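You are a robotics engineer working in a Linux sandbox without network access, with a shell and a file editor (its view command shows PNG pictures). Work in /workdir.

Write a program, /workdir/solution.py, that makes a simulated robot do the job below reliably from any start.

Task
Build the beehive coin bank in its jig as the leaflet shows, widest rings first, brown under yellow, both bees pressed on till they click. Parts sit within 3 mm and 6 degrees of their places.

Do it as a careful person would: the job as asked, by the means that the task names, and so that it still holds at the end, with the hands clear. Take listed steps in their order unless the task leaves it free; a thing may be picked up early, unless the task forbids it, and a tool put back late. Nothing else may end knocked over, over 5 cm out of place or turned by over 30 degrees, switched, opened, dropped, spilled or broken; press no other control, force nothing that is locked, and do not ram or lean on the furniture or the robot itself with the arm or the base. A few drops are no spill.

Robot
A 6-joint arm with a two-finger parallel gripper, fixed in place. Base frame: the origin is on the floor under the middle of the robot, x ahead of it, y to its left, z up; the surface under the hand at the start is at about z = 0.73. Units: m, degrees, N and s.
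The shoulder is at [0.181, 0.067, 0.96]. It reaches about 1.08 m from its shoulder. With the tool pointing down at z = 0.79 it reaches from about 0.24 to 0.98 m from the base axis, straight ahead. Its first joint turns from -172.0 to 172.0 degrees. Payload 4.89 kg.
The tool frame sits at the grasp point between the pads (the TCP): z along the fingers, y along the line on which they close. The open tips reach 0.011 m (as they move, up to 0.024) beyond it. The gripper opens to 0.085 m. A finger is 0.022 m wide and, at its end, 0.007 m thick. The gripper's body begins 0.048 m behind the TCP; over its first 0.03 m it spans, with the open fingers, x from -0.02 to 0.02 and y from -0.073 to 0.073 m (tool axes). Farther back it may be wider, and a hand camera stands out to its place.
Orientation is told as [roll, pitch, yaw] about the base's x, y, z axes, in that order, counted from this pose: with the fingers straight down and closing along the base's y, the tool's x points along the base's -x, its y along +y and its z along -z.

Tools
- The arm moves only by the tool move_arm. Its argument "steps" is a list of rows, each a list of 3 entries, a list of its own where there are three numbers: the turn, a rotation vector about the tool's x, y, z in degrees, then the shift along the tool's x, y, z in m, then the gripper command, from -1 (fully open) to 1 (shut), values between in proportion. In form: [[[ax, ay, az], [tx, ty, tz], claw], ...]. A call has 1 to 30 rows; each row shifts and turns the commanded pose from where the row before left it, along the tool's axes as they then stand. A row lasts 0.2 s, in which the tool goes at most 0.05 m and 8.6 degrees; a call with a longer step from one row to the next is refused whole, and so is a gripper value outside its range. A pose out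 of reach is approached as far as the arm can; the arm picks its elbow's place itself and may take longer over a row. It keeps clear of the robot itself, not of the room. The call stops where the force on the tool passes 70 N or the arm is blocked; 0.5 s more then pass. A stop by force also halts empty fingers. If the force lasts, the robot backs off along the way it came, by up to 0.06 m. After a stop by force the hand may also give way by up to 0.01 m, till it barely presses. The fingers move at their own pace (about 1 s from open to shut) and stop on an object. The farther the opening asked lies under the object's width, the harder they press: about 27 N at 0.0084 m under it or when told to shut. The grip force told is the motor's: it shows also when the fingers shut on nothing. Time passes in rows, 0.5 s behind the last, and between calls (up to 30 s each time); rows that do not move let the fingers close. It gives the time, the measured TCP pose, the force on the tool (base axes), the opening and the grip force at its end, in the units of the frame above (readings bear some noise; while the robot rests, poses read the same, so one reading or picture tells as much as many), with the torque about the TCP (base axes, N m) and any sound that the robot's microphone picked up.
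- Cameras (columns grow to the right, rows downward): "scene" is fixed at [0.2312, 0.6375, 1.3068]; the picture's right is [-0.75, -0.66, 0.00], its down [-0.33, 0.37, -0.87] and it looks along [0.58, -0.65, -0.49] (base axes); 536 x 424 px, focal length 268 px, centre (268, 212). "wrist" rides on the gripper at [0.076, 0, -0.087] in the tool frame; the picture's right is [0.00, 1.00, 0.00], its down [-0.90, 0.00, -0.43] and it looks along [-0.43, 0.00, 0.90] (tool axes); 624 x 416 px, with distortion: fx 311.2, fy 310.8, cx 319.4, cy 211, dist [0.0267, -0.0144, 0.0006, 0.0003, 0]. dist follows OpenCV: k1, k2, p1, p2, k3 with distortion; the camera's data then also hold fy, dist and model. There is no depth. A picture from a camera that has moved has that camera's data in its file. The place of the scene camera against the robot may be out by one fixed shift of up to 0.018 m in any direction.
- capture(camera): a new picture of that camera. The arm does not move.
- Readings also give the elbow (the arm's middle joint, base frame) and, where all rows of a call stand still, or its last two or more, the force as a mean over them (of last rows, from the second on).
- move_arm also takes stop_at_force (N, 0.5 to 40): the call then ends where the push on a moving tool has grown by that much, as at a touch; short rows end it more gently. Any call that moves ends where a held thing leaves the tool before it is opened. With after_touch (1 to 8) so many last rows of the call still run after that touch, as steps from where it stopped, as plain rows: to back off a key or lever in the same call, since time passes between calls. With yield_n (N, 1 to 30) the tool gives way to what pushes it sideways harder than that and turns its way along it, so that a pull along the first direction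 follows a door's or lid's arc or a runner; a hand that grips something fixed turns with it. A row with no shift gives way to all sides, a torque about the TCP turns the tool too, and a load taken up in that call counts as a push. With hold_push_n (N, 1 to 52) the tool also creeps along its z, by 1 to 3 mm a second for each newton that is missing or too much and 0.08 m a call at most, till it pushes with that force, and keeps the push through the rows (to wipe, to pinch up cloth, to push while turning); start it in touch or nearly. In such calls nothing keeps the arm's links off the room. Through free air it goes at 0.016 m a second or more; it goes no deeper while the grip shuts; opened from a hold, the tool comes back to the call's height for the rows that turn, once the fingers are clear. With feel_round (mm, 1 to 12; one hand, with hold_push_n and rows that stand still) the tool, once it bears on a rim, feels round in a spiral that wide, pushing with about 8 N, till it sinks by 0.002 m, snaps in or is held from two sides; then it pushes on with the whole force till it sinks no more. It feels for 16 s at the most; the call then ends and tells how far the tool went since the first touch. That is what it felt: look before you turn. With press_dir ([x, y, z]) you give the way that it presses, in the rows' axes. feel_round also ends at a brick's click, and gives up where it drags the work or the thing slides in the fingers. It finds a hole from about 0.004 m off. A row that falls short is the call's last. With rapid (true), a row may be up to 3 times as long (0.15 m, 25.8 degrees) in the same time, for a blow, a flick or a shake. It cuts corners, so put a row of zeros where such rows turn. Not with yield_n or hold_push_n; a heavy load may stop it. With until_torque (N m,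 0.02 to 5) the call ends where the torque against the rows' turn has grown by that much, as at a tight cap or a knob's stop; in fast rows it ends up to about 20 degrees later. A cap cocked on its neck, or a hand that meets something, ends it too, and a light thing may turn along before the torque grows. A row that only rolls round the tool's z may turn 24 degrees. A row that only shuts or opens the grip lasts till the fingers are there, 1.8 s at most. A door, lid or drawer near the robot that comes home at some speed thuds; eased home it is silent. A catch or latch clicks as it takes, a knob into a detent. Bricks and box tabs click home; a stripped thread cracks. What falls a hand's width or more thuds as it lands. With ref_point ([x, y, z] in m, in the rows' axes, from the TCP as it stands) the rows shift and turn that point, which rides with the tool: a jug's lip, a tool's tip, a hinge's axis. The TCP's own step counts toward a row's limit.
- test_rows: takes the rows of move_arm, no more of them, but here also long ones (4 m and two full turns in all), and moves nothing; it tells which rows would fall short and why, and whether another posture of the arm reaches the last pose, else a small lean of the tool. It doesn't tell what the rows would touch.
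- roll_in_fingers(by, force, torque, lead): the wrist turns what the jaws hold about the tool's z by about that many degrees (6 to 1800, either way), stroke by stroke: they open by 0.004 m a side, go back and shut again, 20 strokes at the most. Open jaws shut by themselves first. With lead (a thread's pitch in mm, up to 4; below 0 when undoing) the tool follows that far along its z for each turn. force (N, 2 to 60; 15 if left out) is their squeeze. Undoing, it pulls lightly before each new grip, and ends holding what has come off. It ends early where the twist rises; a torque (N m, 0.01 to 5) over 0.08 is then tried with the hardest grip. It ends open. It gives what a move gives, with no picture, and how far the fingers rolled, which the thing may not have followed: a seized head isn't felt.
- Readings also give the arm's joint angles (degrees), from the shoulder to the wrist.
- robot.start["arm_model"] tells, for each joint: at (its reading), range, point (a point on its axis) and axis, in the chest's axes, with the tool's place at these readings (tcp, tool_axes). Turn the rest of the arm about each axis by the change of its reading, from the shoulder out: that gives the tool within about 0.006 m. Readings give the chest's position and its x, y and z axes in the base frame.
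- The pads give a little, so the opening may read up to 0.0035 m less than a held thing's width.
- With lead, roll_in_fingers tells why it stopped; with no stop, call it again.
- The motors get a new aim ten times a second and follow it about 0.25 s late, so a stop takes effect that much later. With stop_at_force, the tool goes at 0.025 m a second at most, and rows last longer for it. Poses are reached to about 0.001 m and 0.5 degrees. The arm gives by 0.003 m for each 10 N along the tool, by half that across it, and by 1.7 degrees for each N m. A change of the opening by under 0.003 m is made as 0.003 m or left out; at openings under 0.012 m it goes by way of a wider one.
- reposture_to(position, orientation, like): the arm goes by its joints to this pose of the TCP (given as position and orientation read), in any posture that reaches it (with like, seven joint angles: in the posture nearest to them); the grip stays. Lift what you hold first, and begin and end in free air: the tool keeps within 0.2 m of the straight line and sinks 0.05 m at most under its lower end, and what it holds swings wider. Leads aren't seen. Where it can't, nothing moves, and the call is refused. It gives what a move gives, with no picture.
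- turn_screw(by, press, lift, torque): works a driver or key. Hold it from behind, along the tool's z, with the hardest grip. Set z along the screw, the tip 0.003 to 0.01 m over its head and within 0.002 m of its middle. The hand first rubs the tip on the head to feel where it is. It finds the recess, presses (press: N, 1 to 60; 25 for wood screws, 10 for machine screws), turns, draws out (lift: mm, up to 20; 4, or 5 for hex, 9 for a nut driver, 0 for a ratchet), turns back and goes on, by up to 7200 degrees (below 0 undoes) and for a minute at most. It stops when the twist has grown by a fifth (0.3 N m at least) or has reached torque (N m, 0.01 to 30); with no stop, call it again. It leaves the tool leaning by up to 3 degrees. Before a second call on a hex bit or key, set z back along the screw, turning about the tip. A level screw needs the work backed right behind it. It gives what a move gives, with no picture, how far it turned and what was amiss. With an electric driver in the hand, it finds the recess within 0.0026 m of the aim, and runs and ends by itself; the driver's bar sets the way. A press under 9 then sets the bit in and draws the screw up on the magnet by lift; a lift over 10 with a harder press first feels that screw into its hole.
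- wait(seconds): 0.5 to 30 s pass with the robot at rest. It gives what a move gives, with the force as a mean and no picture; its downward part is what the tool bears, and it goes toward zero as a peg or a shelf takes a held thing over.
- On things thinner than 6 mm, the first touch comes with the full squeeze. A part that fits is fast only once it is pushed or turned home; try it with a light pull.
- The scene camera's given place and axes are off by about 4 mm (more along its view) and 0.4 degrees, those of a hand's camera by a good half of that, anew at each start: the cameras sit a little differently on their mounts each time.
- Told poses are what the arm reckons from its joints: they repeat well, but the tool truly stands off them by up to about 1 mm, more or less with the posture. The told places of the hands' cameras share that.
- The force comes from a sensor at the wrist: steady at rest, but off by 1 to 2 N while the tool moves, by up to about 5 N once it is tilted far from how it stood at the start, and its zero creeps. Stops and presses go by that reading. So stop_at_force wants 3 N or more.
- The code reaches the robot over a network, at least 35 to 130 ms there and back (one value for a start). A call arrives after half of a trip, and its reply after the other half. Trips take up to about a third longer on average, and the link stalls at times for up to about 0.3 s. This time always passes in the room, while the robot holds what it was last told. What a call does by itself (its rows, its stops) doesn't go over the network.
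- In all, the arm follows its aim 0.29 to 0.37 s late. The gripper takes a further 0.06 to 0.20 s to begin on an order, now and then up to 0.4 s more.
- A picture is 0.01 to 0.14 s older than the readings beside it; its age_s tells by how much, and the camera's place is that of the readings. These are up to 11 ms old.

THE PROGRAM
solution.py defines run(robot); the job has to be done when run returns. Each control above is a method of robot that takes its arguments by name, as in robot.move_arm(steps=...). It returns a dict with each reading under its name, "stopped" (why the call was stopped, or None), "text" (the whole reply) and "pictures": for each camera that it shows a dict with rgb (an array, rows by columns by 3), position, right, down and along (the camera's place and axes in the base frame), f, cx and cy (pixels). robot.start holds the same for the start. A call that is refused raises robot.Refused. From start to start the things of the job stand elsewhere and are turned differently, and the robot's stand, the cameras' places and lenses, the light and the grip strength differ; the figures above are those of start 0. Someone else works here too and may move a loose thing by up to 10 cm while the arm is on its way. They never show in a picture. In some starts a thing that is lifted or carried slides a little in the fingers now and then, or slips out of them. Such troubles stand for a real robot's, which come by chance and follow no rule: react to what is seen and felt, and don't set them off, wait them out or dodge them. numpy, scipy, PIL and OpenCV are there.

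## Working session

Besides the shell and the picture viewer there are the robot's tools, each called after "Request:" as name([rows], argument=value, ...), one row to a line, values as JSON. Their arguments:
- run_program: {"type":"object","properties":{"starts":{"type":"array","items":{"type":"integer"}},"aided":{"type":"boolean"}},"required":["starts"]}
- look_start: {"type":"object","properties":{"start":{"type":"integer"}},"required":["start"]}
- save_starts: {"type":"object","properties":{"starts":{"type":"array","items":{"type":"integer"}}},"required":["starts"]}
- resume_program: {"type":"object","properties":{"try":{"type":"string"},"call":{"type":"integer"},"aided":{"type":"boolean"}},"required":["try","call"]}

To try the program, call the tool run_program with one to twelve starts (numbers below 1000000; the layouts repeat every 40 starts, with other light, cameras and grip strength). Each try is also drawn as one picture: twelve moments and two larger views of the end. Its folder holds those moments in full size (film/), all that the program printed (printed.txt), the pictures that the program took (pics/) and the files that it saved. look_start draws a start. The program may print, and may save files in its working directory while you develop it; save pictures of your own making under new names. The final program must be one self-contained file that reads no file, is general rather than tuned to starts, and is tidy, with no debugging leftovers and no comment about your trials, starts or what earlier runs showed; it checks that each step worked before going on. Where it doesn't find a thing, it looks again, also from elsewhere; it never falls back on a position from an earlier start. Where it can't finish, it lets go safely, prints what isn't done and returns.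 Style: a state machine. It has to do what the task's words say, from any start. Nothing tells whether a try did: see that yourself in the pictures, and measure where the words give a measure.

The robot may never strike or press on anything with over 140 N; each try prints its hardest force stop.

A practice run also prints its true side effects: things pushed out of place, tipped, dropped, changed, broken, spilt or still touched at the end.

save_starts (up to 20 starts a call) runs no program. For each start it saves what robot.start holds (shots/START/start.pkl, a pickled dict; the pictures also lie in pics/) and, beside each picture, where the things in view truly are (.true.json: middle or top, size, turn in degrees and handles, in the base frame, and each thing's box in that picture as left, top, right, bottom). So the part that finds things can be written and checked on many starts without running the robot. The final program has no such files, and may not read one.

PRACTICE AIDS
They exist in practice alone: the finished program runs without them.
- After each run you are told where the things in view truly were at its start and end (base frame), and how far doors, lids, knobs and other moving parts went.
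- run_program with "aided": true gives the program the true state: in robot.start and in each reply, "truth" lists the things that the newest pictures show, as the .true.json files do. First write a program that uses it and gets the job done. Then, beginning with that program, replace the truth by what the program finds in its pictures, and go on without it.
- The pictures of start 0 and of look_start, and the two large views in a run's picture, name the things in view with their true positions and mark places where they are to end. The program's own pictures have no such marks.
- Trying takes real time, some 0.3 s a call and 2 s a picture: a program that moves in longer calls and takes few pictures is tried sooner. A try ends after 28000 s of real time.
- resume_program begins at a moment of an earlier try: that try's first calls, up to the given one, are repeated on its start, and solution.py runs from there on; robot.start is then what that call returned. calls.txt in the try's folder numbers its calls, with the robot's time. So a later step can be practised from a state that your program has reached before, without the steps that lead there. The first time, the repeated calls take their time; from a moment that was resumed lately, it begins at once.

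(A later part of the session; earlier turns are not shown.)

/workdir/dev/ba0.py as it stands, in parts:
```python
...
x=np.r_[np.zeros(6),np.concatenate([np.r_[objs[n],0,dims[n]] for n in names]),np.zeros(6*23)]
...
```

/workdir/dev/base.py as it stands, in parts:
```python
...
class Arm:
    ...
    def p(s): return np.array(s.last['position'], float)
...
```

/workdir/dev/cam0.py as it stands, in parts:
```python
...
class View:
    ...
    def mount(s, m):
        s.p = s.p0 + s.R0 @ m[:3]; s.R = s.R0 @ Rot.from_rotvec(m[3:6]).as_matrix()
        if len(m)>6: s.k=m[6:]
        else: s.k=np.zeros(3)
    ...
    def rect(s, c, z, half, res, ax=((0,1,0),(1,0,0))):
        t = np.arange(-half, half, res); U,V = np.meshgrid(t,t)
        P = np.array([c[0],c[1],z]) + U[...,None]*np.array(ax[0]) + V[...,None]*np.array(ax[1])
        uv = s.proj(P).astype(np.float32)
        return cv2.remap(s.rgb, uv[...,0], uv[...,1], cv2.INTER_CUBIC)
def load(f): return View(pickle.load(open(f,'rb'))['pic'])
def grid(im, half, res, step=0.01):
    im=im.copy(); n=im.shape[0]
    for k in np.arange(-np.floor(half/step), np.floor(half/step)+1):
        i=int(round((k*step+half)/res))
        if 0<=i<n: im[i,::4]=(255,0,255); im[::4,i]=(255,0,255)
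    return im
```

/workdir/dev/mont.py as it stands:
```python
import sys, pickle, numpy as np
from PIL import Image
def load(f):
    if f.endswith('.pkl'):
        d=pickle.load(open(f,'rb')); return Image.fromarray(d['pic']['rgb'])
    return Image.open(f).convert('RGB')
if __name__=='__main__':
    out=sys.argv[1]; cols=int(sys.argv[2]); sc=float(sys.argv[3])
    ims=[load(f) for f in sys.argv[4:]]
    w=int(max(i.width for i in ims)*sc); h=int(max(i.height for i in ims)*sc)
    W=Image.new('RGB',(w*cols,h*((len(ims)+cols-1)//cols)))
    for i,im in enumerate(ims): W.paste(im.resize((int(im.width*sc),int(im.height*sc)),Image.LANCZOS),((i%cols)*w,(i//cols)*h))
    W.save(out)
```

```bash
cd /workdir; python3 - <<'EOF'
import sys; sys.path.insert(0,'/workdir/dev')
from cam0 import *
from PIL import Image
d='/workdir/runs/005_start14/'
m,o,pv=pickle.load(open('/tmp/ba.pkl','rb'))
def V(i):
    v=load(d+f'v{i:02d}.pkl'); v.mount(m+pv[i]); return v
def vert(i,c,z,half=0.02,res=0.0001):
    v=V(i); e=np.array([c[0],c[1],0])-v.p; e[2]=0; e/=np.linalg.norm(e); w=np.array([e[1],-e[0],0])
    print(i,'elev',np.degrees(np.arctan2(v.p[2]-z,np.linalg.norm(v.p[:2]-c))))
    return grid(v.rect(c,z,half,res,ax=(w,(0,0,-1))),half,res,0.005)[:400,:400]
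def hor(i,c,z,half=0.02,res=0.0001): return grid(V(i).rect(c,z,half,res),half,res,0.005)[:400,:400]
ims=[vert(5,(0.69,0.022),0.88),hor(4,(0.69,0.022),0.889),vert(16,(0.572,0.082),0.765),vert(17,(0.572,0.082),0.765),
hor(11,(0.805,-0.045),0.802),vert(10,(0.805,0.045),0.785,0.04,0.0002),vert(10,(0.805,-0.045),0.785,0.04,0.0002),hor(10,(0.805,0.045),0.762),
hor(14,(0.572,0.082),0.77),vert(15,(0.572,0.082),0.765),vert(18,(0.572,0.082),0.765),hor(11,(0.805,0.045),0.802)]
Image.fromarray(np.vstack([np.hstack(ims[:4]),np.hstack(ims[4:8]),np.hstack(ims[8:])])).save('/tmp/a.png')
EOF
```

```text
5 elev 31.39943686548113
16 elev 38.60706360314943
17 elev 57.28045078489814
10 elev 44.71049049823014
10 elev 37.47085664938817
15 elev 59.50796867893241
18 elev 60.37793780564315
```

View /tmp/a.png

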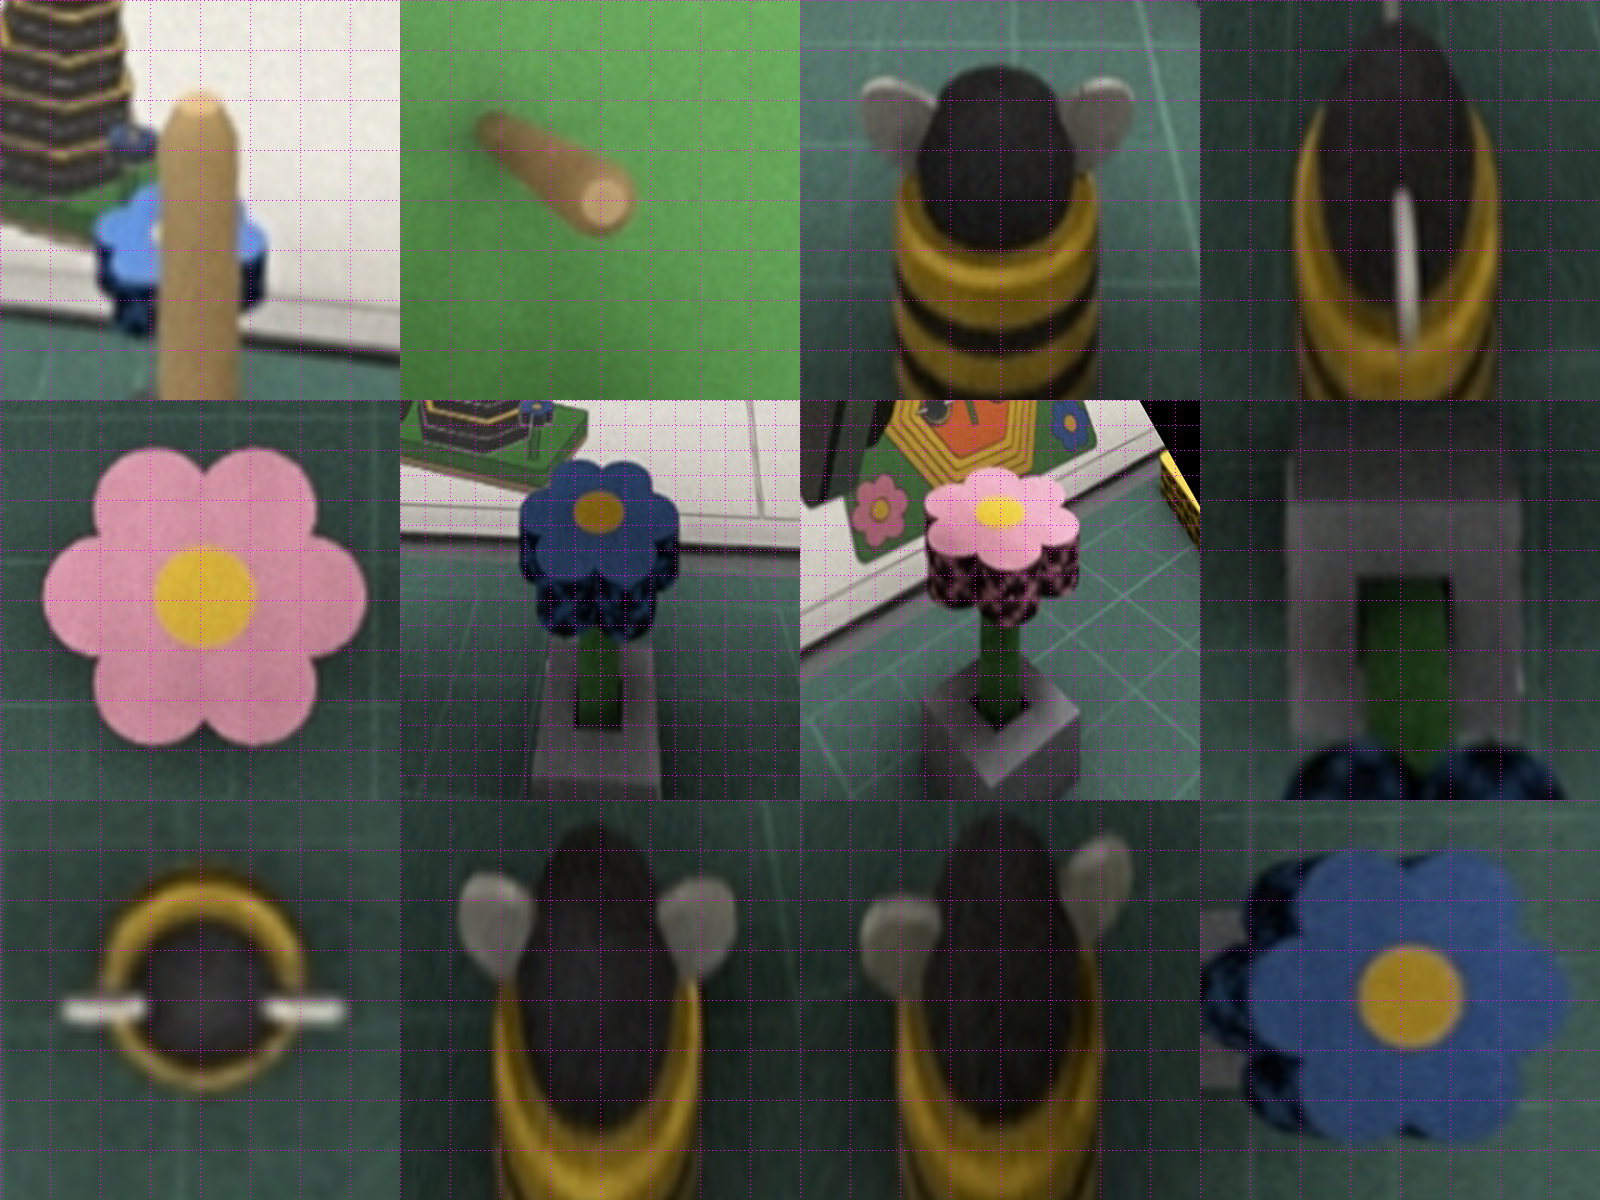

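```bash
cd /workdir
cat > dev/base.py <<'EOF'
import numpy as np, cv2, pickle, json
from scipy.spatial.transform import Rotation as Rot
R0 = np.diag([-1.0, 1.0, -1.0])
np.set_printoptions(precision=2,suppress=True,linewidth=160)
def rot_of(rpy): return Rot.from_euler('xyz', rpy, degrees=True).as_matrix() @ R0
class Arm:
    def __init__(s, robot):
        s.r = robot; s.last = robot.start; s.claw = -1.0; s.cp=s.p; s.cR=s.R
    @property
    def p(s): return np.array(s.last['position'], float)
    @property
    def R(s): return rot_of(s.last['orientation'])
    def err(s): return np.r_[(s.p-s.cp)*1000, np.degrees(Rot.from_matrix(s.R@s.cR.T).as_rotvec())]
    def go(s, p, rpy=None, step=0.045, still=0, **kw):
        R = s.cR if rpy is None else rot_of(rpy); p=np.array(p,float); p0=s.cp
        rv = Rot.from_matrix(s.cR.T @ R).as_rotvec()
        n = int(max(1, np.ceil(np.linalg.norm(p - p0) / step), np.ceil(np.degrees(np.linalg.norm(rv)) / 8)))
        rows = []; Rc = s.cR
        for i in range(n):
            rows.append([np.degrees(rv / n).tolist(), (Rc.T @ ((p - p0) / n)).tolist(), s.claw])
            Rc = Rc @ Rot.from_rotvec(rv / n).as_matrix()
        rows+=[[[0,0,0],[0,0,0],s.claw]]*still
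        s.cp=p; s.cR=R
        while rows:
            s.last = s.r.move_arm(steps=rows[:30], **kw); rows = rows[30:]
            if s.last['stopped']:
                u=(p-p0)/np.linalg.norm(p-p0); s.cp=p0+u*((s.p-p0)@u); break
        return s.last
    def grip(s, w, n=1):
        s.claw = 1-w/0.0425
        s.last = s.r.move_arm(steps=[[[0,0,0],[0,0,0],s.claw]]*n)
        return s.last
    def snap(s, name, cam='wrist'):
        r = s.r.capture(camera=cam)
        pic = r['pictures'][cam]
        pickle.dump({'pic': pic, 'position': s.last['position'], 'orientation': s.last['orientation'], 'width': s.last['gripper_width'], 'truth': r.get('truth')}, open(f'{name}.pkl', 'wb'))
        return r
    def say(s,tag=''):
        r=s.last; extra=[l for l in r['text'].split('\n') if l.split(':')[0] not in ('clock','position','orientation','wrist_force','torque','gripper_width','finger_force','joint angles','elbow','chest position','chest axes') and not l.startswith('joints allow')]
        print(tag,r['position'],s.err(),'F',r['wrist_force'],r['torque'],'w',r['gripper_width'],r['finger_force'],'t',r['clock'],[e[:110] for e in extra])
EOF
cat > dev/e3.py <<'EOF'
def run(robot):
    a = Arm(robot)
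    c = np.array([0.69, 0.0, 0])
    a.go(c+[-0.04,0,0.93],[0,0,90]); a.say('m')
    a.go(a.cp); a.say('still')
    a.go(a.cp); a.say('still')
    for d in [(0.04,0,0),(-0.04,0.03,0),(0,-0.03,0.02),(0,0,-0.02)]:
        a.go(a.cp+d); a.say(d)
        a.go(a.cp); a.say('   still')
    for s in (0.0002,-0.0002,0.0005,-0.0005):
        for k in range(4):
            a.go(a.cp+[s,0,0],still=1); a.say(s)
    for s in (0.0003,-0.0003):
        for k in range(3):
            a.go(a.cp+[0,s,0],still=1); a.say(('y',s))
    for k in range(4):
        a.go(a.cp+[0,0.0002,-0.003],still=1); a.say('yz')
    a.grip(0.03)
    g=c+[0.045-0.0436,-0.283,0]
    a.go(g+[0,0,0.95]); a.go(g+[0,0,0.80],still=2); a.say('over'); a.snap('over')
    a.go(g+[0,0,0.775],step=0.005,stop_at_force=5); a.say('down')
    a.grip(0.0105); a.say('grip'); a.snap('grip')
    a.go(g+[0,0,0.93],still=2); a.say('up'); a.snap('up')
    h=c+[-0.0436,0,0]
    a.go(h+[0,0,0.93],still=2); a.say('hover'); a.snap('hover')
    a.go(h+[0,0,0.917],still=2); a.say('hover'); a.snap('hover2')
    for z in [0.91,0.90,0.89,0.87,0.85,0.83,0.82,0.81,0.80,0.794]:
        a.go(h+[0,0,z],step=0.004,stop_at_force=6,still=0); a.say(z)
        if z in (0.90,0.85): a.snap(f'thr{z}')
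        if a.last['stopped']: break
    a.snap('end'); a.snap('ends','scene')
    a.grip(0.022); a.say('open'); a.snap('open')
    a.go(h+[0,0,0.93],step=0.02); a.say('up'); a.snap('after')
EOF
cat dev/base.py dev/e3.py > solution.py
```

```text
(no output)
```

Request:
run_program(starts=[14])

```text
start 14: the program ran to its end; ended at 63 s after 59 calls; force stops 0; side effects: none; picture: runs/006_start14/film.png
truly, at the start (base frame, m): widest brown ring middle [0.735, -0.283, 0.756], turned -90.0 degrees; widest yellow ring middle [0.735, 0.283, 0.756], turned -90.0 degrees; wide brown ring middle [0.798, 0.172, 0.756], turned -90.0 degrees; wide yellow ring middle [0.798, -0.172, 0.756], turned -90.0 degrees; narrow brown ring middle [0.65, -0.172, 0.756], turned -90.0 degrees; narrow yellow ring middle [0.65, 0.172, 0.756], turned -90.0 degrees; narrowest brown ring middle [0.59, 0.283, 0.756], turned -90.0 degrees; narrowest yellow ring middle [0.59, -0.283, 0.756], turned -90.0 degrees; slotted hive roof middle [0.572, 0.0, 0.756], turned -90.0 degrees; pink card flower middle [0.805, -0.045, 0.776], turned -90.0 degrees; blue card flower middle [0.805, 0.045, 0.776], turned -90.0 degrees; bee cap middle [0.572, 0.082, 0.763], turned -90.0 degrees; bee cap middle [0.572, -0.082, 0.763], turned -90.0 degrees; hive plinth middle [0.69, 0.0, 0.82], turned -90.0 degrees; beehive board middle [0.69, 0.0, 0.747], turned -90.0 degrees
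truly, at the end (base frame, m): widest brown ring middle [0.69, 0.0, 0.774], turned -90.0 degrees; widest yellow ring middle [0.735, 0.283, 0.756], turned -90.0 degrees; wide brown ring middle [0.798, 0.172, 0.756], turned -90.0 degrees; wide yellow ring middle [0.798, -0.172, 0.756], turned -90.0 degrees; narrow brown ring middle [0.65, -0.172, 0.756], turned -90.0 degrees; narrow yellow ring middle [0.65, 0.172, 0.756], turned -90.0 degrees; narrowest brown ring middle [0.59, 0.283, 0.756], turned -90.0 degrees; narrowest yellow ring middle [0.59, -0.283, 0.756], turned -90.0 degrees; slotted hive roof middle [0.572, 0.0, 0.756], turned -90.0 degrees; pink card flower middle [0.805, -0.045, 0.776], turned -90.0 degrees; blue card flower middle [0.805, 0.045, 0.776], turned -90.0 degrees; bee cap middle [0.572, 0.082, 0.763], turned -90.0 degrees; bee cap middle [0.572, -0.082, 0.763], turned -90.0 degrees; hive plinth middle [0.69, 0.0, 0.82], turned -90.0 degrees; beehive board middle [0.69, 0.0, 0.747], turned -90.0 degrees; beehive leaflet middle [0.972, -0.005, 0.863], turned -90.0 degrees
0.4  0.1 -0.   0. ] F [-0.2, -0.1, 0.2] [-0.01, -0.03, 0.01] w 0.085 0.1 t 34.5 []
('y', -0.0003) [0.6502, 0.0005, 0.9296] [ 0.2 -0.1 -0.4  0.1 -0.   0. ] F [0.5, -0.3, 0.3] [0.01, 0.05, 0.01] w 0.085 0.1 t 35.6 []
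('y', -0.0003) [0.6502, 0.0005, 0.9296] [ 0.2  0.2 -0.4  0.1 -0.   0. ] F [0.2, 0.0, 0.1] [-0.03, 0.01, -0.01] w 0.085 0.0 t 36.8 []
('y', -0.0003) [0.6495, -0.0002, 0.9297] [-0.5 -0.2 -0.3  0.1 -0.   0. ] F [0.2, -0.1, 0.4] [0.0, 0.01, 0.01] w 0.085 0.0 t 37.9 []
yz [0.6495, -0.0003, 0.9266] [-0.5 -0.5 -0.4  0.1 -0.   0. ] F [0.1, -0.1, -0.1] [0.01, 0.01, 0.02] w 0.085 0.1 t 39.0 []
yz [0.6494, -0.0003, 0.9235] [-0.6 -0.7 -0.5  0.1 -0.   0. ] F [0.3, -0.3, 0.4] [0.05, 0.03, 0.0] w 0.085 0.1 t 40.2 []
yz [0.6502, 0.0007, 0.9206] [ 0.2  0.1 -0.4  0.1 -0.   0. ] F [-0.2, 0.0, 0.4] [-0.04, -0.04, 0.03] w 0.085 0.0 t 41.3 []
yz [0.6504, 0.0007, 0.9177] [ 0.4 -0.1 -0.3  0.1 -0.   0. ] F [0.1, 0.1, 0.4] [-0.03, 0.01, 0.02] w 0.085 0.1 t 42.5 []
over [0.6909, -0.2827, 0.8] [-0.5  0.3  0.   0.   0.   0. ] F [0.4, 0.4, 0.3] [-0.06, 0.05, 0.02] w 0.0304 0.1 t 48.3 ['mean force: [0.7, 0.04, -0.26]']
down [0.6905, -0.2827, 0.7748] [-0.9  0.3 -0.2  0.1 -0.   0. ] F [0.1, 0.0, -0.2] [-0.03, 0.02, 0.01] w 0.0304 0.1 t 50.3 []
grip [0.6905, -0.2826, 0.7748] [-0.9  0.4 -0.2  0.1 -0.   0. ] F [0.2, -0.2, -0.2] [0.01, 0.01, 0.01] w 0.0129 17.9 t 51.8 ['mean force: [0.14, -0.25, -0.06]']
up [0.6907, -0.2826, 0.9304] [-0.7  0.4  0.4  0.1 -0.   0. ] F [0.4, 0.0, -0.2] [-0.01, 0.08, 0.01] w 0.0129 17.7 t 53.8 ['mean force: [-0.14, 0.18, 0.13]']
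hover [0.646, 0.0, 0.9299] [-0.4  0.  -0.1  0.1 -0.   0. ] F [0.6, -0.2, 0.0] [0.02, 0.07, 0.0] w 0.0129 17.8 t 56.5 ['mean force: [0.18, 0.42, 0.11]']
hover [0.6462, -0.0001, 0.917] [-0.2 -0.1  0.   0.1 -0.   0. ] F [0.4, 0.4, -0.1] [-0.07, 0.05, 0.0] w 0.0129 17.6 t 57.9 ['mean force: [0.47, -0.04, -0.24]']
0.91 [0.6461, -0.0, 0.9095] [-0.3 -0.  -0.5  0.1  0.1  0. ] F [-0.4, -0.4, 0.2] [0.04, -0.06, 0.02] w 0.0129 17.6 t 59.1 []
0.9 [0.646, -0.0001, 0.9002] [-0.4 -0.1  0.   0.1  0.1  0. ] F [0.1, -0.1, 0.3] [0.0, 0.03, 0.02] w 0.0101 0.1 t 60.3 ['heard: thud', 'stopped in row 3: the held thing left the tool; the commanded pose is now the measured one']
open [0.646, -0.0001, 0.8998] [-0.4 -0.1 -0.4  0.1  0.1  0. ] F [0.1, 0.0, 0.1] [-0.01, 0.03, 0.01] w 0.0218 0.1 t 61.8 ['mean force: [0.24, 0.12, 0.28]']
up [0.646, -0.0003, 0.9298] [-0.4 -0.3 -0.2  0.1  0.1  0. ] F [0.4, 0.3, -0.2] [-0.06, 0.06, -0.01] w 0.0218 0.1 t 63.0 []
```

```bash
cd /workdir/runs/006_start14; head -32 printed.txt | sed 's/ F .*//' ; python3 /workdir/dev/mont.py /tmp/a.png 3 1.0 over.pkl grip.pkl up.pkl hover.pkl hover2.pkl end.pkl
```

```text
m [0.6496, -0.0003, 0.9291] [-0.4 -0.3 -0.9  0.   0.   0.1]
still [0.6498, -0.0002, 0.9293] [-0.2 -0.2 -0.7  0.1 -0.   0. ]
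still [0.6498, -0.0002, 0.9293] [-0.2 -0.2 -0.7  0.1 -0.   0. ]
(0.04, 0, 0) [0.6898, 0.0004, 0.9297] [-0.2  0.4 -0.3  0.   0.2  0. ]
   still [0.6898, 0.0003, 0.9298] [-0.2  0.3 -0.2  0.1 -0.   0. ]
(-0.04, 0.03, 0) [0.6502, 0.0296, 0.9298] [ 0.2 -0.4 -0.2 -0.  -0.1  0. ]
   still [0.6503, 0.0296, 0.9298] [ 0.3 -0.4 -0.2  0.1 -0.   0. ]
(0, -0.03, 0.02) [0.6494, 0.0003, 0.9496] [-0.6  0.3 -0.4  0.1  0.   0.1]
   still [0.6493, 0.0004, 0.9495] [-0.7  0.4 -0.5  0.   0.   0. ]
(0, 0, -0.02) [0.6504, -0.0003, 0.9297] [ 0.4 -0.3 -0.3  0.1 -0.   0. ]
   still [0.6503, -0.0003, 0.9297] [ 0.3 -0.3 -0.3  0.1 -0.   0. ]
0.0002 [0.6503, -0.0003, 0.9297] [ 0.1 -0.3 -0.3  0.1 -0.   0. ]
0.0002 [0.6503, -0.0003, 0.9297] [-0.1 -0.3 -0.3  0.1 -0.   0. ]
0.0002 [0.6503, -0.0003, 0.9297] [-0.3 -0.3 -0.3  0.1 -0.   0. ]
0.0002 [0.6503, -0.0003, 0.9297] [-0.5 -0.3 -0.3  0.1 -0.   0. ]
-0.0002 [0.6503, -0.0003, 0.9297] [-0.3 -0.3 -0.3  0.1 -0.   0. ]
-0.0002 [0.6503, -0.0003, 0.9297] [-0.1 -0.3 -0.3  0.1 -0.   0. ]
-0.0002 [0.6503, -0.0003, 0.9297] [ 0.1 -0.3 -0.3  0.1 -0.   0. ]
-0.0002 [0.6503, -0.0003, 0.9297] [ 0.3 -0.3 -0.3  0.1 -0.   0. ]
0.0005 [0.6503, -0.0003, 0.9297] [-0.2 -0.3 -0.3  0.1 -0.   0. ]
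0.0005 [0.6503, -0.0003, 0.9297] [-0.7 -0.3 -0.3  0.1 -0.   0. ]
0.0005 [0.6517, -0.0, 0.9299] [ 0.2 -0.  -0.1  0.1 -0.   0. ]
0.0005 [0.6517, -0.0, 0.9299] [-0.3 -0.  -0.1  0.1 -0.   0. ]
-0.0005 [0.6517, -0.0, 0.9299] [ 0.2 -0.  -0.1  0.1 -0.   0. ]
-0.0005 [0.6505, -0.0002, 0.9296] [-0.5 -0.2 -0.4  0.1 -0.   0. ]
-0.0005 [0.6505, -0.0002, 0.9295] [ 0.  -0.2 -0.5  0.1 -0.   0. ]
-0.0005 [0.6495, -0.0002, 0.9298] [-0.5 -0.2 -0.2  0.1 -0.   0. ]
('y', 0.0003) [0.6495, -0.0001, 0.9297] [-0.5 -0.4 -0.3  0.1 -0.   0. ]
('y', 0.0003) [0.6503, 0.0006, 0.9296] [ 0.3  0.  -0.4  0.   0.   0. ]
('y', 0.0003) [0.6502, 0.0005, 0.9296] [ 0.2 -0.4 -0.4  0.1 -0.   0. ]
('y', -0.0003) [0.6502, 0.0005, 0.9296] [ 0.2 -0.1 -0.4  0.1 -0.   0. ]
('y', -0.0003) [0.6502, 0.0005, 0.9296] [ 0.2  0.2 -0.4  0.1 -0.   0. ]
```

View /tmp/a.png

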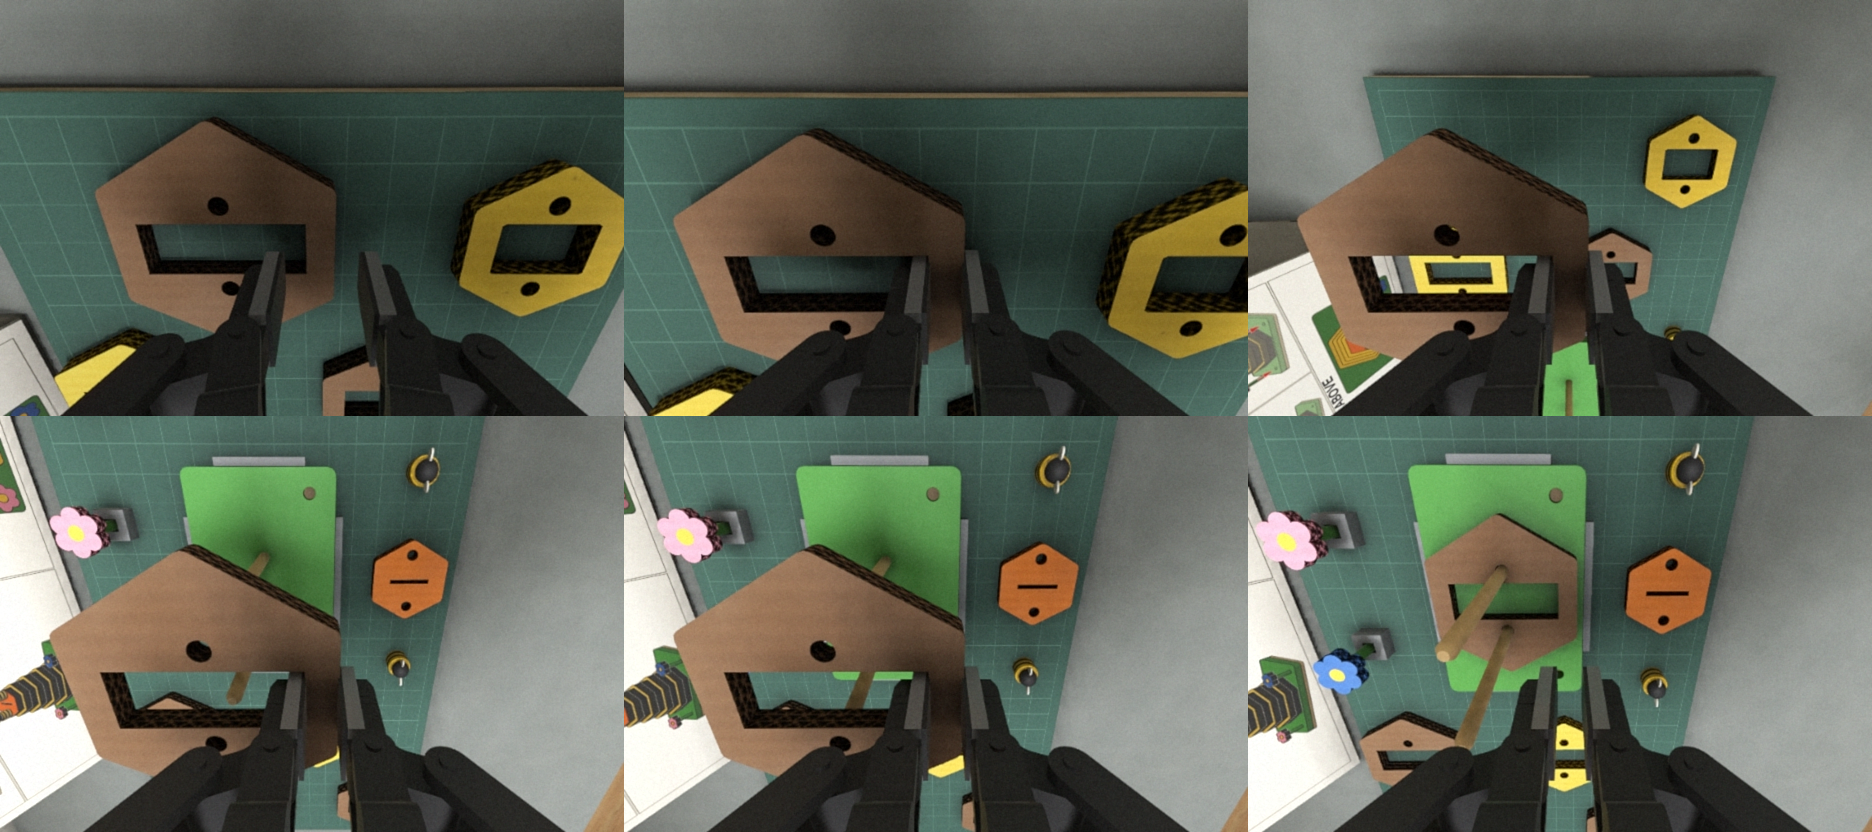

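```bash
cd /workdir; cat > dev/e4.py <<'EOF'
def run(robot):
    a = Arm(robot)
    T={t['name']:t for t in robot.start['truth']}
    c = np.array(T['widest brown ring']['centre'])-[0.045,-0.283,0.756]
    def find(name,tag,near):
        r=a.snap(tag)
        L=[t for t in r['truth'] if t['name']==name]
        t=min(L,key=lambda t:np.linalg.norm(np.array(t['centre'][:2])-near[:2]))
        return np.array(t['centre'][:2]+[0]), t['yaw']+90
    names=['widest brown ring','widest yellow ring','wide brown ring','wide yellow ring','narrow brown ring','narrow yellow ring','narrowest brown ring','narrowest yellow ring','slotted hive roof']
    a.go(c+[-0.04,0,0.94],[0,0,90])
    for k,nm in enumerate(names):
        ap=(0.058-0.006*(k//2))*np.cos(np.pi/6); off=ap-0.0066 if k<8 else 0
        a.grip(0.028 if k<8 else 0.075)
        p=np.array(T[nm]['centre'][:2]+[0])
        a.go(p+[-off,0,0.94],[0,0,90]); a.go(p+[-off,0,0.82])
        p,yaw=find(nm,f'over{k}',p)
        g=p-off*np.array([np.cos(np.radians(yaw)),np.sin(np.radians(yaw)),0])
        a.go(g+[0,0,0.795],[0,0,90+yaw])
        a.go(g+[0,0,0.775 if k<8 else 0.7725],step=0.005,stop_at_force=5)
        a.grip(0.0105 if k<8 else 0.056); a.say(f'{k} grip')
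        a.go(g+[0,0,0.93])
        h=c+[-off,0,0]
        a.go(h+[0,0,0.92],[0,0,90],still=1); a.say('hover'); a.snap(f'hover{k}')
        zf=0.768+0.012*k+(0.0255 if k<8 else 0.023)
        for z in [0.905,0.87,0.84,0.82,zf]:
            if z<zf: continue
            a.go(h+[0,0,z],step=0.004,stop_at_force=6,still=0); a.say(round(z,3))
            if a.last['stopped']: break
        a.snap(f'end{k}')
        a.grip(0.020 if k<8 else 0.07); a.say('open')
        a.go(a.cp*[1,1,0]+[0,0,0.94],step=0.02)
    for k,sy in enumerate((-1,1)):
        a.grip(0.04)
        p=c+[-0.118,sy*0.082,0]
        a.go(p+[0,0,0.95],[0,0,90]); a.go(p+[0,0,0.82])
        p,yaw=find('bee cap',f'bee{k}',p)
        a.go(p+[0,0,0.80]); a.go(p+[0,0,0.778],step=0.005,stop_at_force=5)
        a.grip(0.0); a.say('bee grip')
        a.go(p+[0,0,0.95]); h=c+[0,sy*0.022,0]
        a.go(h+[0,0,0.95]); a.go(h+[0,0,0.922],still=1); a.say('hover'); a.snap(f'beeh{k}')
        for z in np.arange(0.916,0.893,-0.002):
            a.go(h+[0,0,z],step=0.002,still=1); a.say(round(z,3))
            if a.last['wrist_force'][2]>40 or a.last['stopped']: break
        a.snap(f'beee{k}')
        a.grip(0.035); a.say('open'); a.go(h+[0,0,0.95])
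    for k,(sy,nm) in enumerate(((1,'pink card flower'),(-1,'blue card flower'))):
        a.grip(0.05); yaw=-90*sy
        p=c+[0.115,-sy*0.045,0]
        a.go(p+[0,0,0.95],[0,0,0]);a.go(p+[0,0,0.95],[0,0,yaw]); a.go(p+[0,0,0.85])
        p,_=find(nm,f'fl{k}',p)
        a.go(p+[0,0,0.83]); a.go(p+[0,0,0.811],step=0.005,stop_at_force=5)
        a.grip(0.026); a.say('flower grip')
        a.go(p+[0,0,0.84],step=0.005); a.say('lift')
        a.go(p+[0,0,0.99]); h=c+[-0.036,sy*0.068,0]
        a.go(h+[0,0,0.99]); a.go(h+[0,0,0.84],step=0.01,stop_at_force=8,still=1); a.say('hover'); a.snap(f'flh{k}')
        for z in np.arange(0.830,0.812,-0.003):
            a.go(h+[0,0,z],step=0.003,still=1); a.say(round(z,3))
            if a.last['wrist_force'][2]>10 or a.last['stopped']: break
        a.snap(f'fle{k}'); a.snap(f'fles{k}','scene')
        a.grip(0.042); a.say('open'); a.go(h+[0,0,0.96])
    a.go(c+[-0.08,0,0.96],[0,0,0]); a.snap('fin')
EOF
cat dev/base.py dev/e4.py > solution.py
```

```text
(no output)
```

Request:
run_program(starts=[14], aided=true)

```text
start 14: the program ran to its end; ended at 352 s after 250 calls; force stops 0; side effects: none; picture: runs/007_start14/film.png
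truly, at the start (base frame, m): widest brown ring middle [0.735, -0.283, 0.756], turned -90.0 degrees; widest yellow ring middle [0.735, 0.283, 0.756], turned -90.0 degrees; wide brown ring middle [0.798, 0.172, 0.756], turned -90.0 degrees; wide yellow ring middle [0.798, -0.172, 0.756], turned -90.0 degrees; narrow brown ring middle [0.65, -0.172, 0.756], turned -90.0 degrees; narrow yellow ring middle [0.65, 0.172, 0.756], turned -90.0 degrees; narrowest brown ring middle [0.59, 0.283, 0.756], turned -90.0 degrees; narrowest yellow ring middle [0.59, -0.283, 0.756], turned -90.0 degrees; slotted hive roof middle [0.572, 0.0, 0.756], turned -90.0 degrees; pink card flower middle [0.805, -0.045, 0.776], turned -90.0 degrees; blue card flower middle [0.805, 0.045, 0.776], turned -90.0 degrees; bee cap middle [0.572, 0.082, 0.763], turned -90.0 degrees; bee cap middle [0.572, -0.082, 0.763], turned -90.0 degrees; hive plinth middle [0.69, 0.0, 0.82], turned -90.0 degrees; beehive board middle [0.69, 0.0, 0.747], turned -90.0 degrees
truly, at the end (base frame, m): widest brown ring middle [0.69, 0.0, 0.774], turned -90.0 degrees; widest yellow ring middle [0.691, 0.0, 0.786], turned -90.0 degrees; wide brown ring middle [0.69, 0.0, 0.798], turned -90.0 degrees; wide yellow ring middle [0.69, 0.0, 0.81], turned -90.0 degrees; narrow brown ring middle [0.69, 0.0, 0.822], turned -90.0 degrees; narrow yellow ring middle [0.69, -0.001, 0.834], turned -90.0 degrees; narrowest brown ring middle [0.69, 0.0, 0.846], turned -90.0 degrees; narrowest yellow ring middle [0.69, 0.0, 0.858], turned -90.0 degrees; slotted hive roof middle [0.69, 0.0, 0.87], turned -90.0 degrees; pink card flower middle [0.654, 0.068, 0.782], turned -90.0 degrees; blue card flower middle [0.654, -0.067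, 0.782], turned -90.0 degrees; bee cap middle [0.69, 0.022, 0.891], turned -90.0 degrees; bee cap middle [0.69, -0.022, 0.891], turned -90.0 degrees; hive plinth middle [0.69, 0.0, 0.82], turned -90.0 degrees; beehive board middle [0.69, 0.0, 0.747], turned -90.0 degrees; beehive leaflet middle [0.972, -0.005, 0.863], turned -90.0 degrees
0.04, 0.02, 0.0] w 0.0265 1.0 t 289.6 []
hover [0.654, 0.0679, 0.8404] [ 0.  -0.1  0.4 -0.1  0.2  0.1] F [-0.3, 0.1, 0.0] [-0.01, -0.03, 0.01] w 0.0265 0.9 t 299.9 []
0.83 [0.6541, 0.0677, 0.8299] [ 0.1 -0.3 -0.1 -0.1  0.2  0.1] F [0.2, 0.0, 0.0] [-0.02, 0.04, 0.03] w 0.0265 1.3 t 301.7 []
0.827 [0.6537, 0.0677, 0.8272] [-0.3 -0.3  0.2 -0.1  0.2  0.1] F [0.7, 0.4, 0.3] [-0.05, 0.1, 0.02] w 0.0265 0.9 t 303.1 []
0.824 [0.6539, 0.0676, 0.8245] [-0.1 -0.4  0.5 -0.1  0.2  0.1] F [-0.2, 0.2, 0.2] [-0.03, -0.02, 0.02] w 0.0265 0.9 t 304.4 []
0.821 [0.6541, 0.0676, 0.8212] [ 0.1 -0.4  0.2 -0.1  0.1  0.1] F [-0.2, 0.3, -0.4] [-0.05, -0.03, 0.01] w 0.0265 0.5 t 305.8 []
0.818 [0.6539, 0.0678, 0.8185] [-0.1 -0.2  0.5 -0.1  0.2  0.1] F [0.1, -0.3, -0.3] [0.04, 0.02, 0.02] w 0.0265 1.1 t 307.1 []
0.815 [0.654, 0.0676, 0.8158] [ 0.  -0.4  0.8 -0.1  0.1  0.1] F [0.6, -0.2, 1.4] [0.04, 0.07, 0.03] w 0.0265 1.3 t 308.4 []
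open [0.654, 0.0676, 0.8157] [ 0.  -0.4  0.7 -0.1  0.1  0.1] F [0.1, -0.3, 0.2] [0.04, 0.01, 0.02] w 0.0425 0.0 t 309.9 ['mean force: [0.21, -0.19, 0.53]']
flower grip [0.8046, 0.0446, 0.812] [-0.4 -0.4  1.   0.1  0.2 -0.2] F [-0.2, -0.1, 0.4] [0.0, -0.03, 0.01] w 0.0265 0.9 t 324.7 ['mean force: [-0.28, -0.08, 0.17]', 'stopped in row 1: the held thing left the tool; the commanded pose is now the measured one']
lift [0.8047, 0.0447, 0.8408] [-0.3 -0.3  0.8  0.1  0.2 -0.2] F [-0.1, 0.3, -0.3] [-0.05, 0.01, -0.01] w 0.0265 0.5 t 326.6 []
hover [0.6535, -0.068, 0.841] [-0.5  0.   1.   0.1  0.2 -0.2] F [0.2, 0.4, -0.3] [-0.06, 0.03, 0.01] w 0.0265 1.2 t 336.9 []
0.83 [0.6534, -0.0681, 0.831] [-0.6 -0.1  1.   0.1  0.2 -0.2] F [0.2, -0.3, 0.1] [0.04, 0.01, 0.02] w 0.0265 1.6 t 338.7 []
0.827 [0.6536, -0.068, 0.828] [-0.4  0.   1.   0.1  0.2 -0.2] F [0.6, 0.0, -0.2] [0.0, 0.04, 0.03] w 0.0265 1.0 t 340.1 []
0.824 [0.6535, -0.0678, 0.8249] [-0.5  0.2  0.9  0.1  0.2 -0.2] F [0.1, -0.5, 0.0] [0.06, -0.02, 0.01] w 0.0265 1.1 t 341.4 []
0.821 [0.6535, -0.0677, 0.8218] [-0.5  0.3  0.8  0.1  0.2 -0.2] F [-0.2, 0.1, 0.2] [-0.04, -0.04, 0.03] w 0.0265 1.4 t 342.8 []
0.818 [0.6534, -0.0677, 0.8187] [-0.6  0.3  0.7  0.1  0.2 -0.2] F [0.6, 0.0, -0.2] [-0.01, 0.07, 0.01] w 0.0265 1.1 t 344.1 []
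0.815 [0.6535, -0.0677, 0.8161] [-0.5  0.3  1.1  0.1  0.2 -0.2] F [0.4, 0.2, 1.0] [-0.04, 0.05, 0.02] w 0.0265 1.3 t 345.4 []
open [0.6535, -0.0677, 0.8159] [-0.5  0.3  0.9  0.1  0.2 -0.2] F [0.0, 0.3, -0.1] [-0.04, 0.01, 0.02] w 0.0421 0.0 t 346.9 ['mean force: [0.29, 0.21, 0.08]']
```

```bash
cd /workdir/runs/007_start14; python3 - <<'EOF'
import re
for l in open('printed.txt').read().split('\n')[:100]:
    l=re.sub(r"'mean force[^']*',? ?",'',l); l=re.sub(r"; the commanded.*",'',l); l=re.sub(r'\[0\.\d+, -?0\.\d+, (0\.\d+)\] \[[^\]]*\]',r'\1',l); l=re.sub(r' t [\d.]+','',l).replace(' []','').replace(', ',',')
    if l.startswith('open') and 'heard' not in l: continue
    print(l[:150])
EOF
```

```text
0 grip 0.7756 F 0.1 w 0.0129 18.2
hover 0.9209 F [0.1,-0.4,-0.6] [0.05,0.0,0.0] w 0.0129 17.9
0.905 0.9055 F 0.5 w 0.0129 18.3
0.87 0.8704 F 0.0 w 0.0129 18.1
0.84 0.8399 F 0.1 w 0.0129 18.0
0.82 0.8205 F [-0.1,-0.1,0.3] [0.01,-0.01,0.0] w 0.0129 18.5
0.793 0.7937 F [0.1,0.1,-0.1] [-0.01,0.03,0.02] w 0.0129 17.8
1 grip 0.7752 F [-0.1,-0.2,0.0] [-0.01,-0.03,0.0] w 0.0129 17.9
hover 0.9208 F 0.1 w 0.0129 17.6
0.905 0.905 F [0.1,-0.1,-0.2] [0.01,0.02,0.02] w 0.0129 17.8
0.87 0.8702 F 0.1 w 0.0129 18.8
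0.84 0.8401 F [0.5,-0.2,-0.2] [0.0,0.05,0.03] w 0.0129 18.2
0.82 0.8202 F 0.0 w 0.0129 17.8
0.805 0.8081 F 0.8 w 0.0129 17.5 ['stopped in row 4: the force on the tool changed by as much as was asked
2 grip 0.7744 F 0.3 w 0.0129 17.4
hover 0.9197 F 0.2 w 0.0129 17.7
0.905 0.9048 F [-0.2,0.1,0.4] [-0.04,-0.02,0.02] w 0.0129 17.8
0.87 0.87 F 0.1 w 0.0129 17.6
0.84 0.8396 F [-0.2,0.1,0.0] [-0.03,-0.04,0.0] w 0.0129 18.1
0.82 0.8193 F [-0.2,-0.1,0.0] [-0.01,-0.02,0.01] w 0.0129 18.0
0.818 0.8173 F 0.2 w 0.0129 18.1
3 grip 0.7741 F [0.4,-0.2,-0.3] [0.02,0.05,0.0] w 0.0129 18.0
hover 0.92 F [0.4,-0.3,-0.1] [0.04,0.04,0.02] w 0.0129 17.6
0.905 0.9043 F 0.0 w 0.0129 18.6
0.87 0.8693 F [0.3,-0.3,-0.2] [0.05,0.05,0.0] w 0.0129 17.9
0.84 0.8388 F [0.0,0.0,-0.4] [-0.03,0.01,0.01] w 0.0129 17.9
0.83 0.8284 F [-0.1,-0.1,0.4] [0.0,0.0,0.01] w 0.0129 17.8
4 grip 0.7744 F [-0.4,0.0,3.0] [0.02,0.0,0.01] w 0.0129 18.6
hover 0.919 F 0.0 w 0.0129 18.5
0.905 0.9035 F [0.1,0.1,-0.3] [-0.03,0.02,0.02] w 0.0129 19.1
0.87 0.8684 F 0.3 w 0.0129 18.8
0.842 0.8467 F [-0.3,-0.4,1.0] [0.04,-0.1,0.01] w 0.0129 18.4 ['stopped in row 8: the force on the tool changed by as much as was asked
5 grip 0.7749 F [0.3,0.0,-0.2] [0.01,0.02,0.02] w 0.0129 18.3
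hover 0.9198 F [0.4,-0.2,-0.2] [-0.01,0.07,0.0] w 0.0129 18.1
0.905 0.9056 F 0.4 w 0.0129 17.4
0.87 0.8704 F 0.0 w 0.0129 17.2
0.854 0.8532 F 0.0 w 0.0129 17.6
6 grip 0.7745 F 0.2 w 0.0129 17.6
hover 0.9208 F [-0.4,0.1,-0.5] [-0.01,-0.04,0.0] w 0.0129 18.1
0.905 0.9049 F [0.0,-0.1,-0.2] [-0.02,0.01,0.01] w 0.0129 17.8
0.87 0.8705 F 0.0 w 0.0129 18.4
0.866 0.8653 F [-0.1,-0.3,0.1] [0.03,-0.01,0.01] w 0.0129 17.6
7 grip 0.7748 F [0.1,0.4,-0.1] [-0.05,0.03,0.01] w 0.0129 18.2
hover 0.9199 F 0.1 w 0.0129 18.2
0.905 0.9053 F [0.0,-0.3,-0.4] [0.04,0.0,0.02] w 0.0129 18.1
0.877 0.8781 F [0.0,-0.1,-0.1] [0.0,-0.01,0.02] w 0.0129 18.3
8 grip 0.7733 F [-0.1,0.4,0.3] [-0.06,-0.02,0.04] w 0.0585 17.6
hover 0.9201 F [0.3,-0.2,-0.3] [0.01,0.04,0.0] w 0.0585 17.8
0.905 0.9049 F [0.0,0.0,-0.1] [-0.01,0.01,0.02] w 0.0585 17.8
0.887 0.8874 F 0.1 w 0.0585 17.6
bee grip 0.7781 F [0.1,0.0,-0.2] [0.0,0.02,0.03] w 0.0183 26.0
hover 0.9226 F [-0.3,-0.2,-0.3] [0.05,-0.04,0.03] w 0.0183 26.0
0.916 0.9165 F [-0.2,-0.1,-0.5] [0.02,-0.03,0.03] w 0.0183 26.0
0.914 0.9147 F 0.3 w 0.0183 25.7
0.912 0.9127 F 0.6 w 0.0183 25.6
0.91 0.9105 F 0.5 w 0.0183 25.4
0.908 0.9085 F 0.1 w 0.0183 26.0
0.906 0.907 F [0.2,-0.2,1.2] [0.03,0.03,0.03] w 0.0183 25.8
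0.904 0.9069 F [-0.1,-0.3,4.9] [0.05,0.0,0.02] w 0.0183 25.9
0.902 0.9067 F [-0.4,0.2,8.9] [0.01,0.03,0.03] w 0.0183 25.8
0.9 0.9057 F [-2.5,0.4,11.9] [0.04,0.09,0.03] w 0.0183 25.6 ['heard: snap']
0.898 0.9053 F [-2.5,0.8,15.5] [-0.02,0.12,0.03] w 0.0183 25.8
0.896 0.9022 F [-2.6,1.0,14.1] [-0.06,0.1,0.02] w 0.0183 26.3
0.894 0.9021 F [-3.7,1.0,17.8] [0.0,0.08,0.01] w 0.0183 25.6
bee grip 0.7785 F [-0.1,0.6,0.6] [-0.09,0.0,0.04] w 0.0183 26.0
hover 0.9227 F [0.3,0.4,-0.3] [-0.06,0.04,0.02] w 0.0183 26.2
0.916 0.9165 F [0.0,-0.4,-0.3] [0.05,0.0,0.01] w 0.0183 25.9
0.914 0.9145 F 0.6 w 0.0183 25.4
0.912 0.9126 F 0.1 w 0.0183 25.8
0.91 0.9106 F 0.0 w 0.0183 25.2
0.908 0.9087 F [-0.1,0.0,-0.1] [0.0,-0.02,0.04] w 0.0183 25.8
0.906 0.9073 F [0.4,0.1,1.2] [-0.03,0.08,0.02] w 0.0183 25.8
0.904 0.9072 F [-0.1,0.1,4.6] [-0.02,0.04,0.03] w 0.0183 26.4
0.902 0.907 F [0.3,-0.6,8.7] [-0.01,-0.01,0.03] w 0.0183 26.2
0.9 0.9058 F [-1.6,0.1,11.3] [-0.02,0.06,0.03] w 0.0183 25.3 ['heard: snap']
0.898 0.9054 F [-2.4,0.4,14.5] [0.0,0.13,0.03] w 0.0183 25.7
0.896 0.9023 F [-2.2,0.4,13.0] [0.02,0.09,0.01] w 0.0183 26.0
0.894 0.9022 F [-3.3,0.5,17.6] [0.02,0.15,0.02] w 0.0183 25.9
flower grip 0.8118 F 0.6 w 0.0265 1.8
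lift 0.8407 F [0.1,0.3,-0.4] [-0.04,0.02,0.0] w 0.0265 1.0
hover 0.8404 F [-0.3,0.1,0.0] [-0.01,-0.03,0.01] w 0.0265 0.9
0.83 0.8299 F 0.0 w 0.0265 1.3
0.827 0.8272 F 0.3 w 0.0265 0.9
0.824 0.8245 F [-0.2,0.2,0.2] [-0.03,-0.02,0.02] w 0.0265 0.9
0.821 0.8212 F [-0.2,0.3,-0.4] [-0.05,-0.03,0.01] w 0.0265 0.5
0.818 0.8185 F [0.1,-0.3,-0.3] [0.04,0.02,0.02] w 0.0265 1.1
0.815 0.8158 F [0.6,-0.2,1.4] [0.04,0.07,0.03] w 0.0265 1.3
flower grip 0.812 F [-0.2,-0.1,0.4] [0.0,-0.03,0.01] w 0.0265 0.9 ['stopped in row 1: the held thing left the tool
```

```bash
cd /workdir/runs/007_start14; python3 /workdir/dev/mont.py /tmp/a.png 3 1.0 hover3.pkl end4.pkl hover7.pkl hover8.pkl bee0.pkl beeh0.pkl beee1.pkl fl0.pkl flh0.pkl flh1.pkl fles1.pkl fin.pkl
```

```text
(no output)
```

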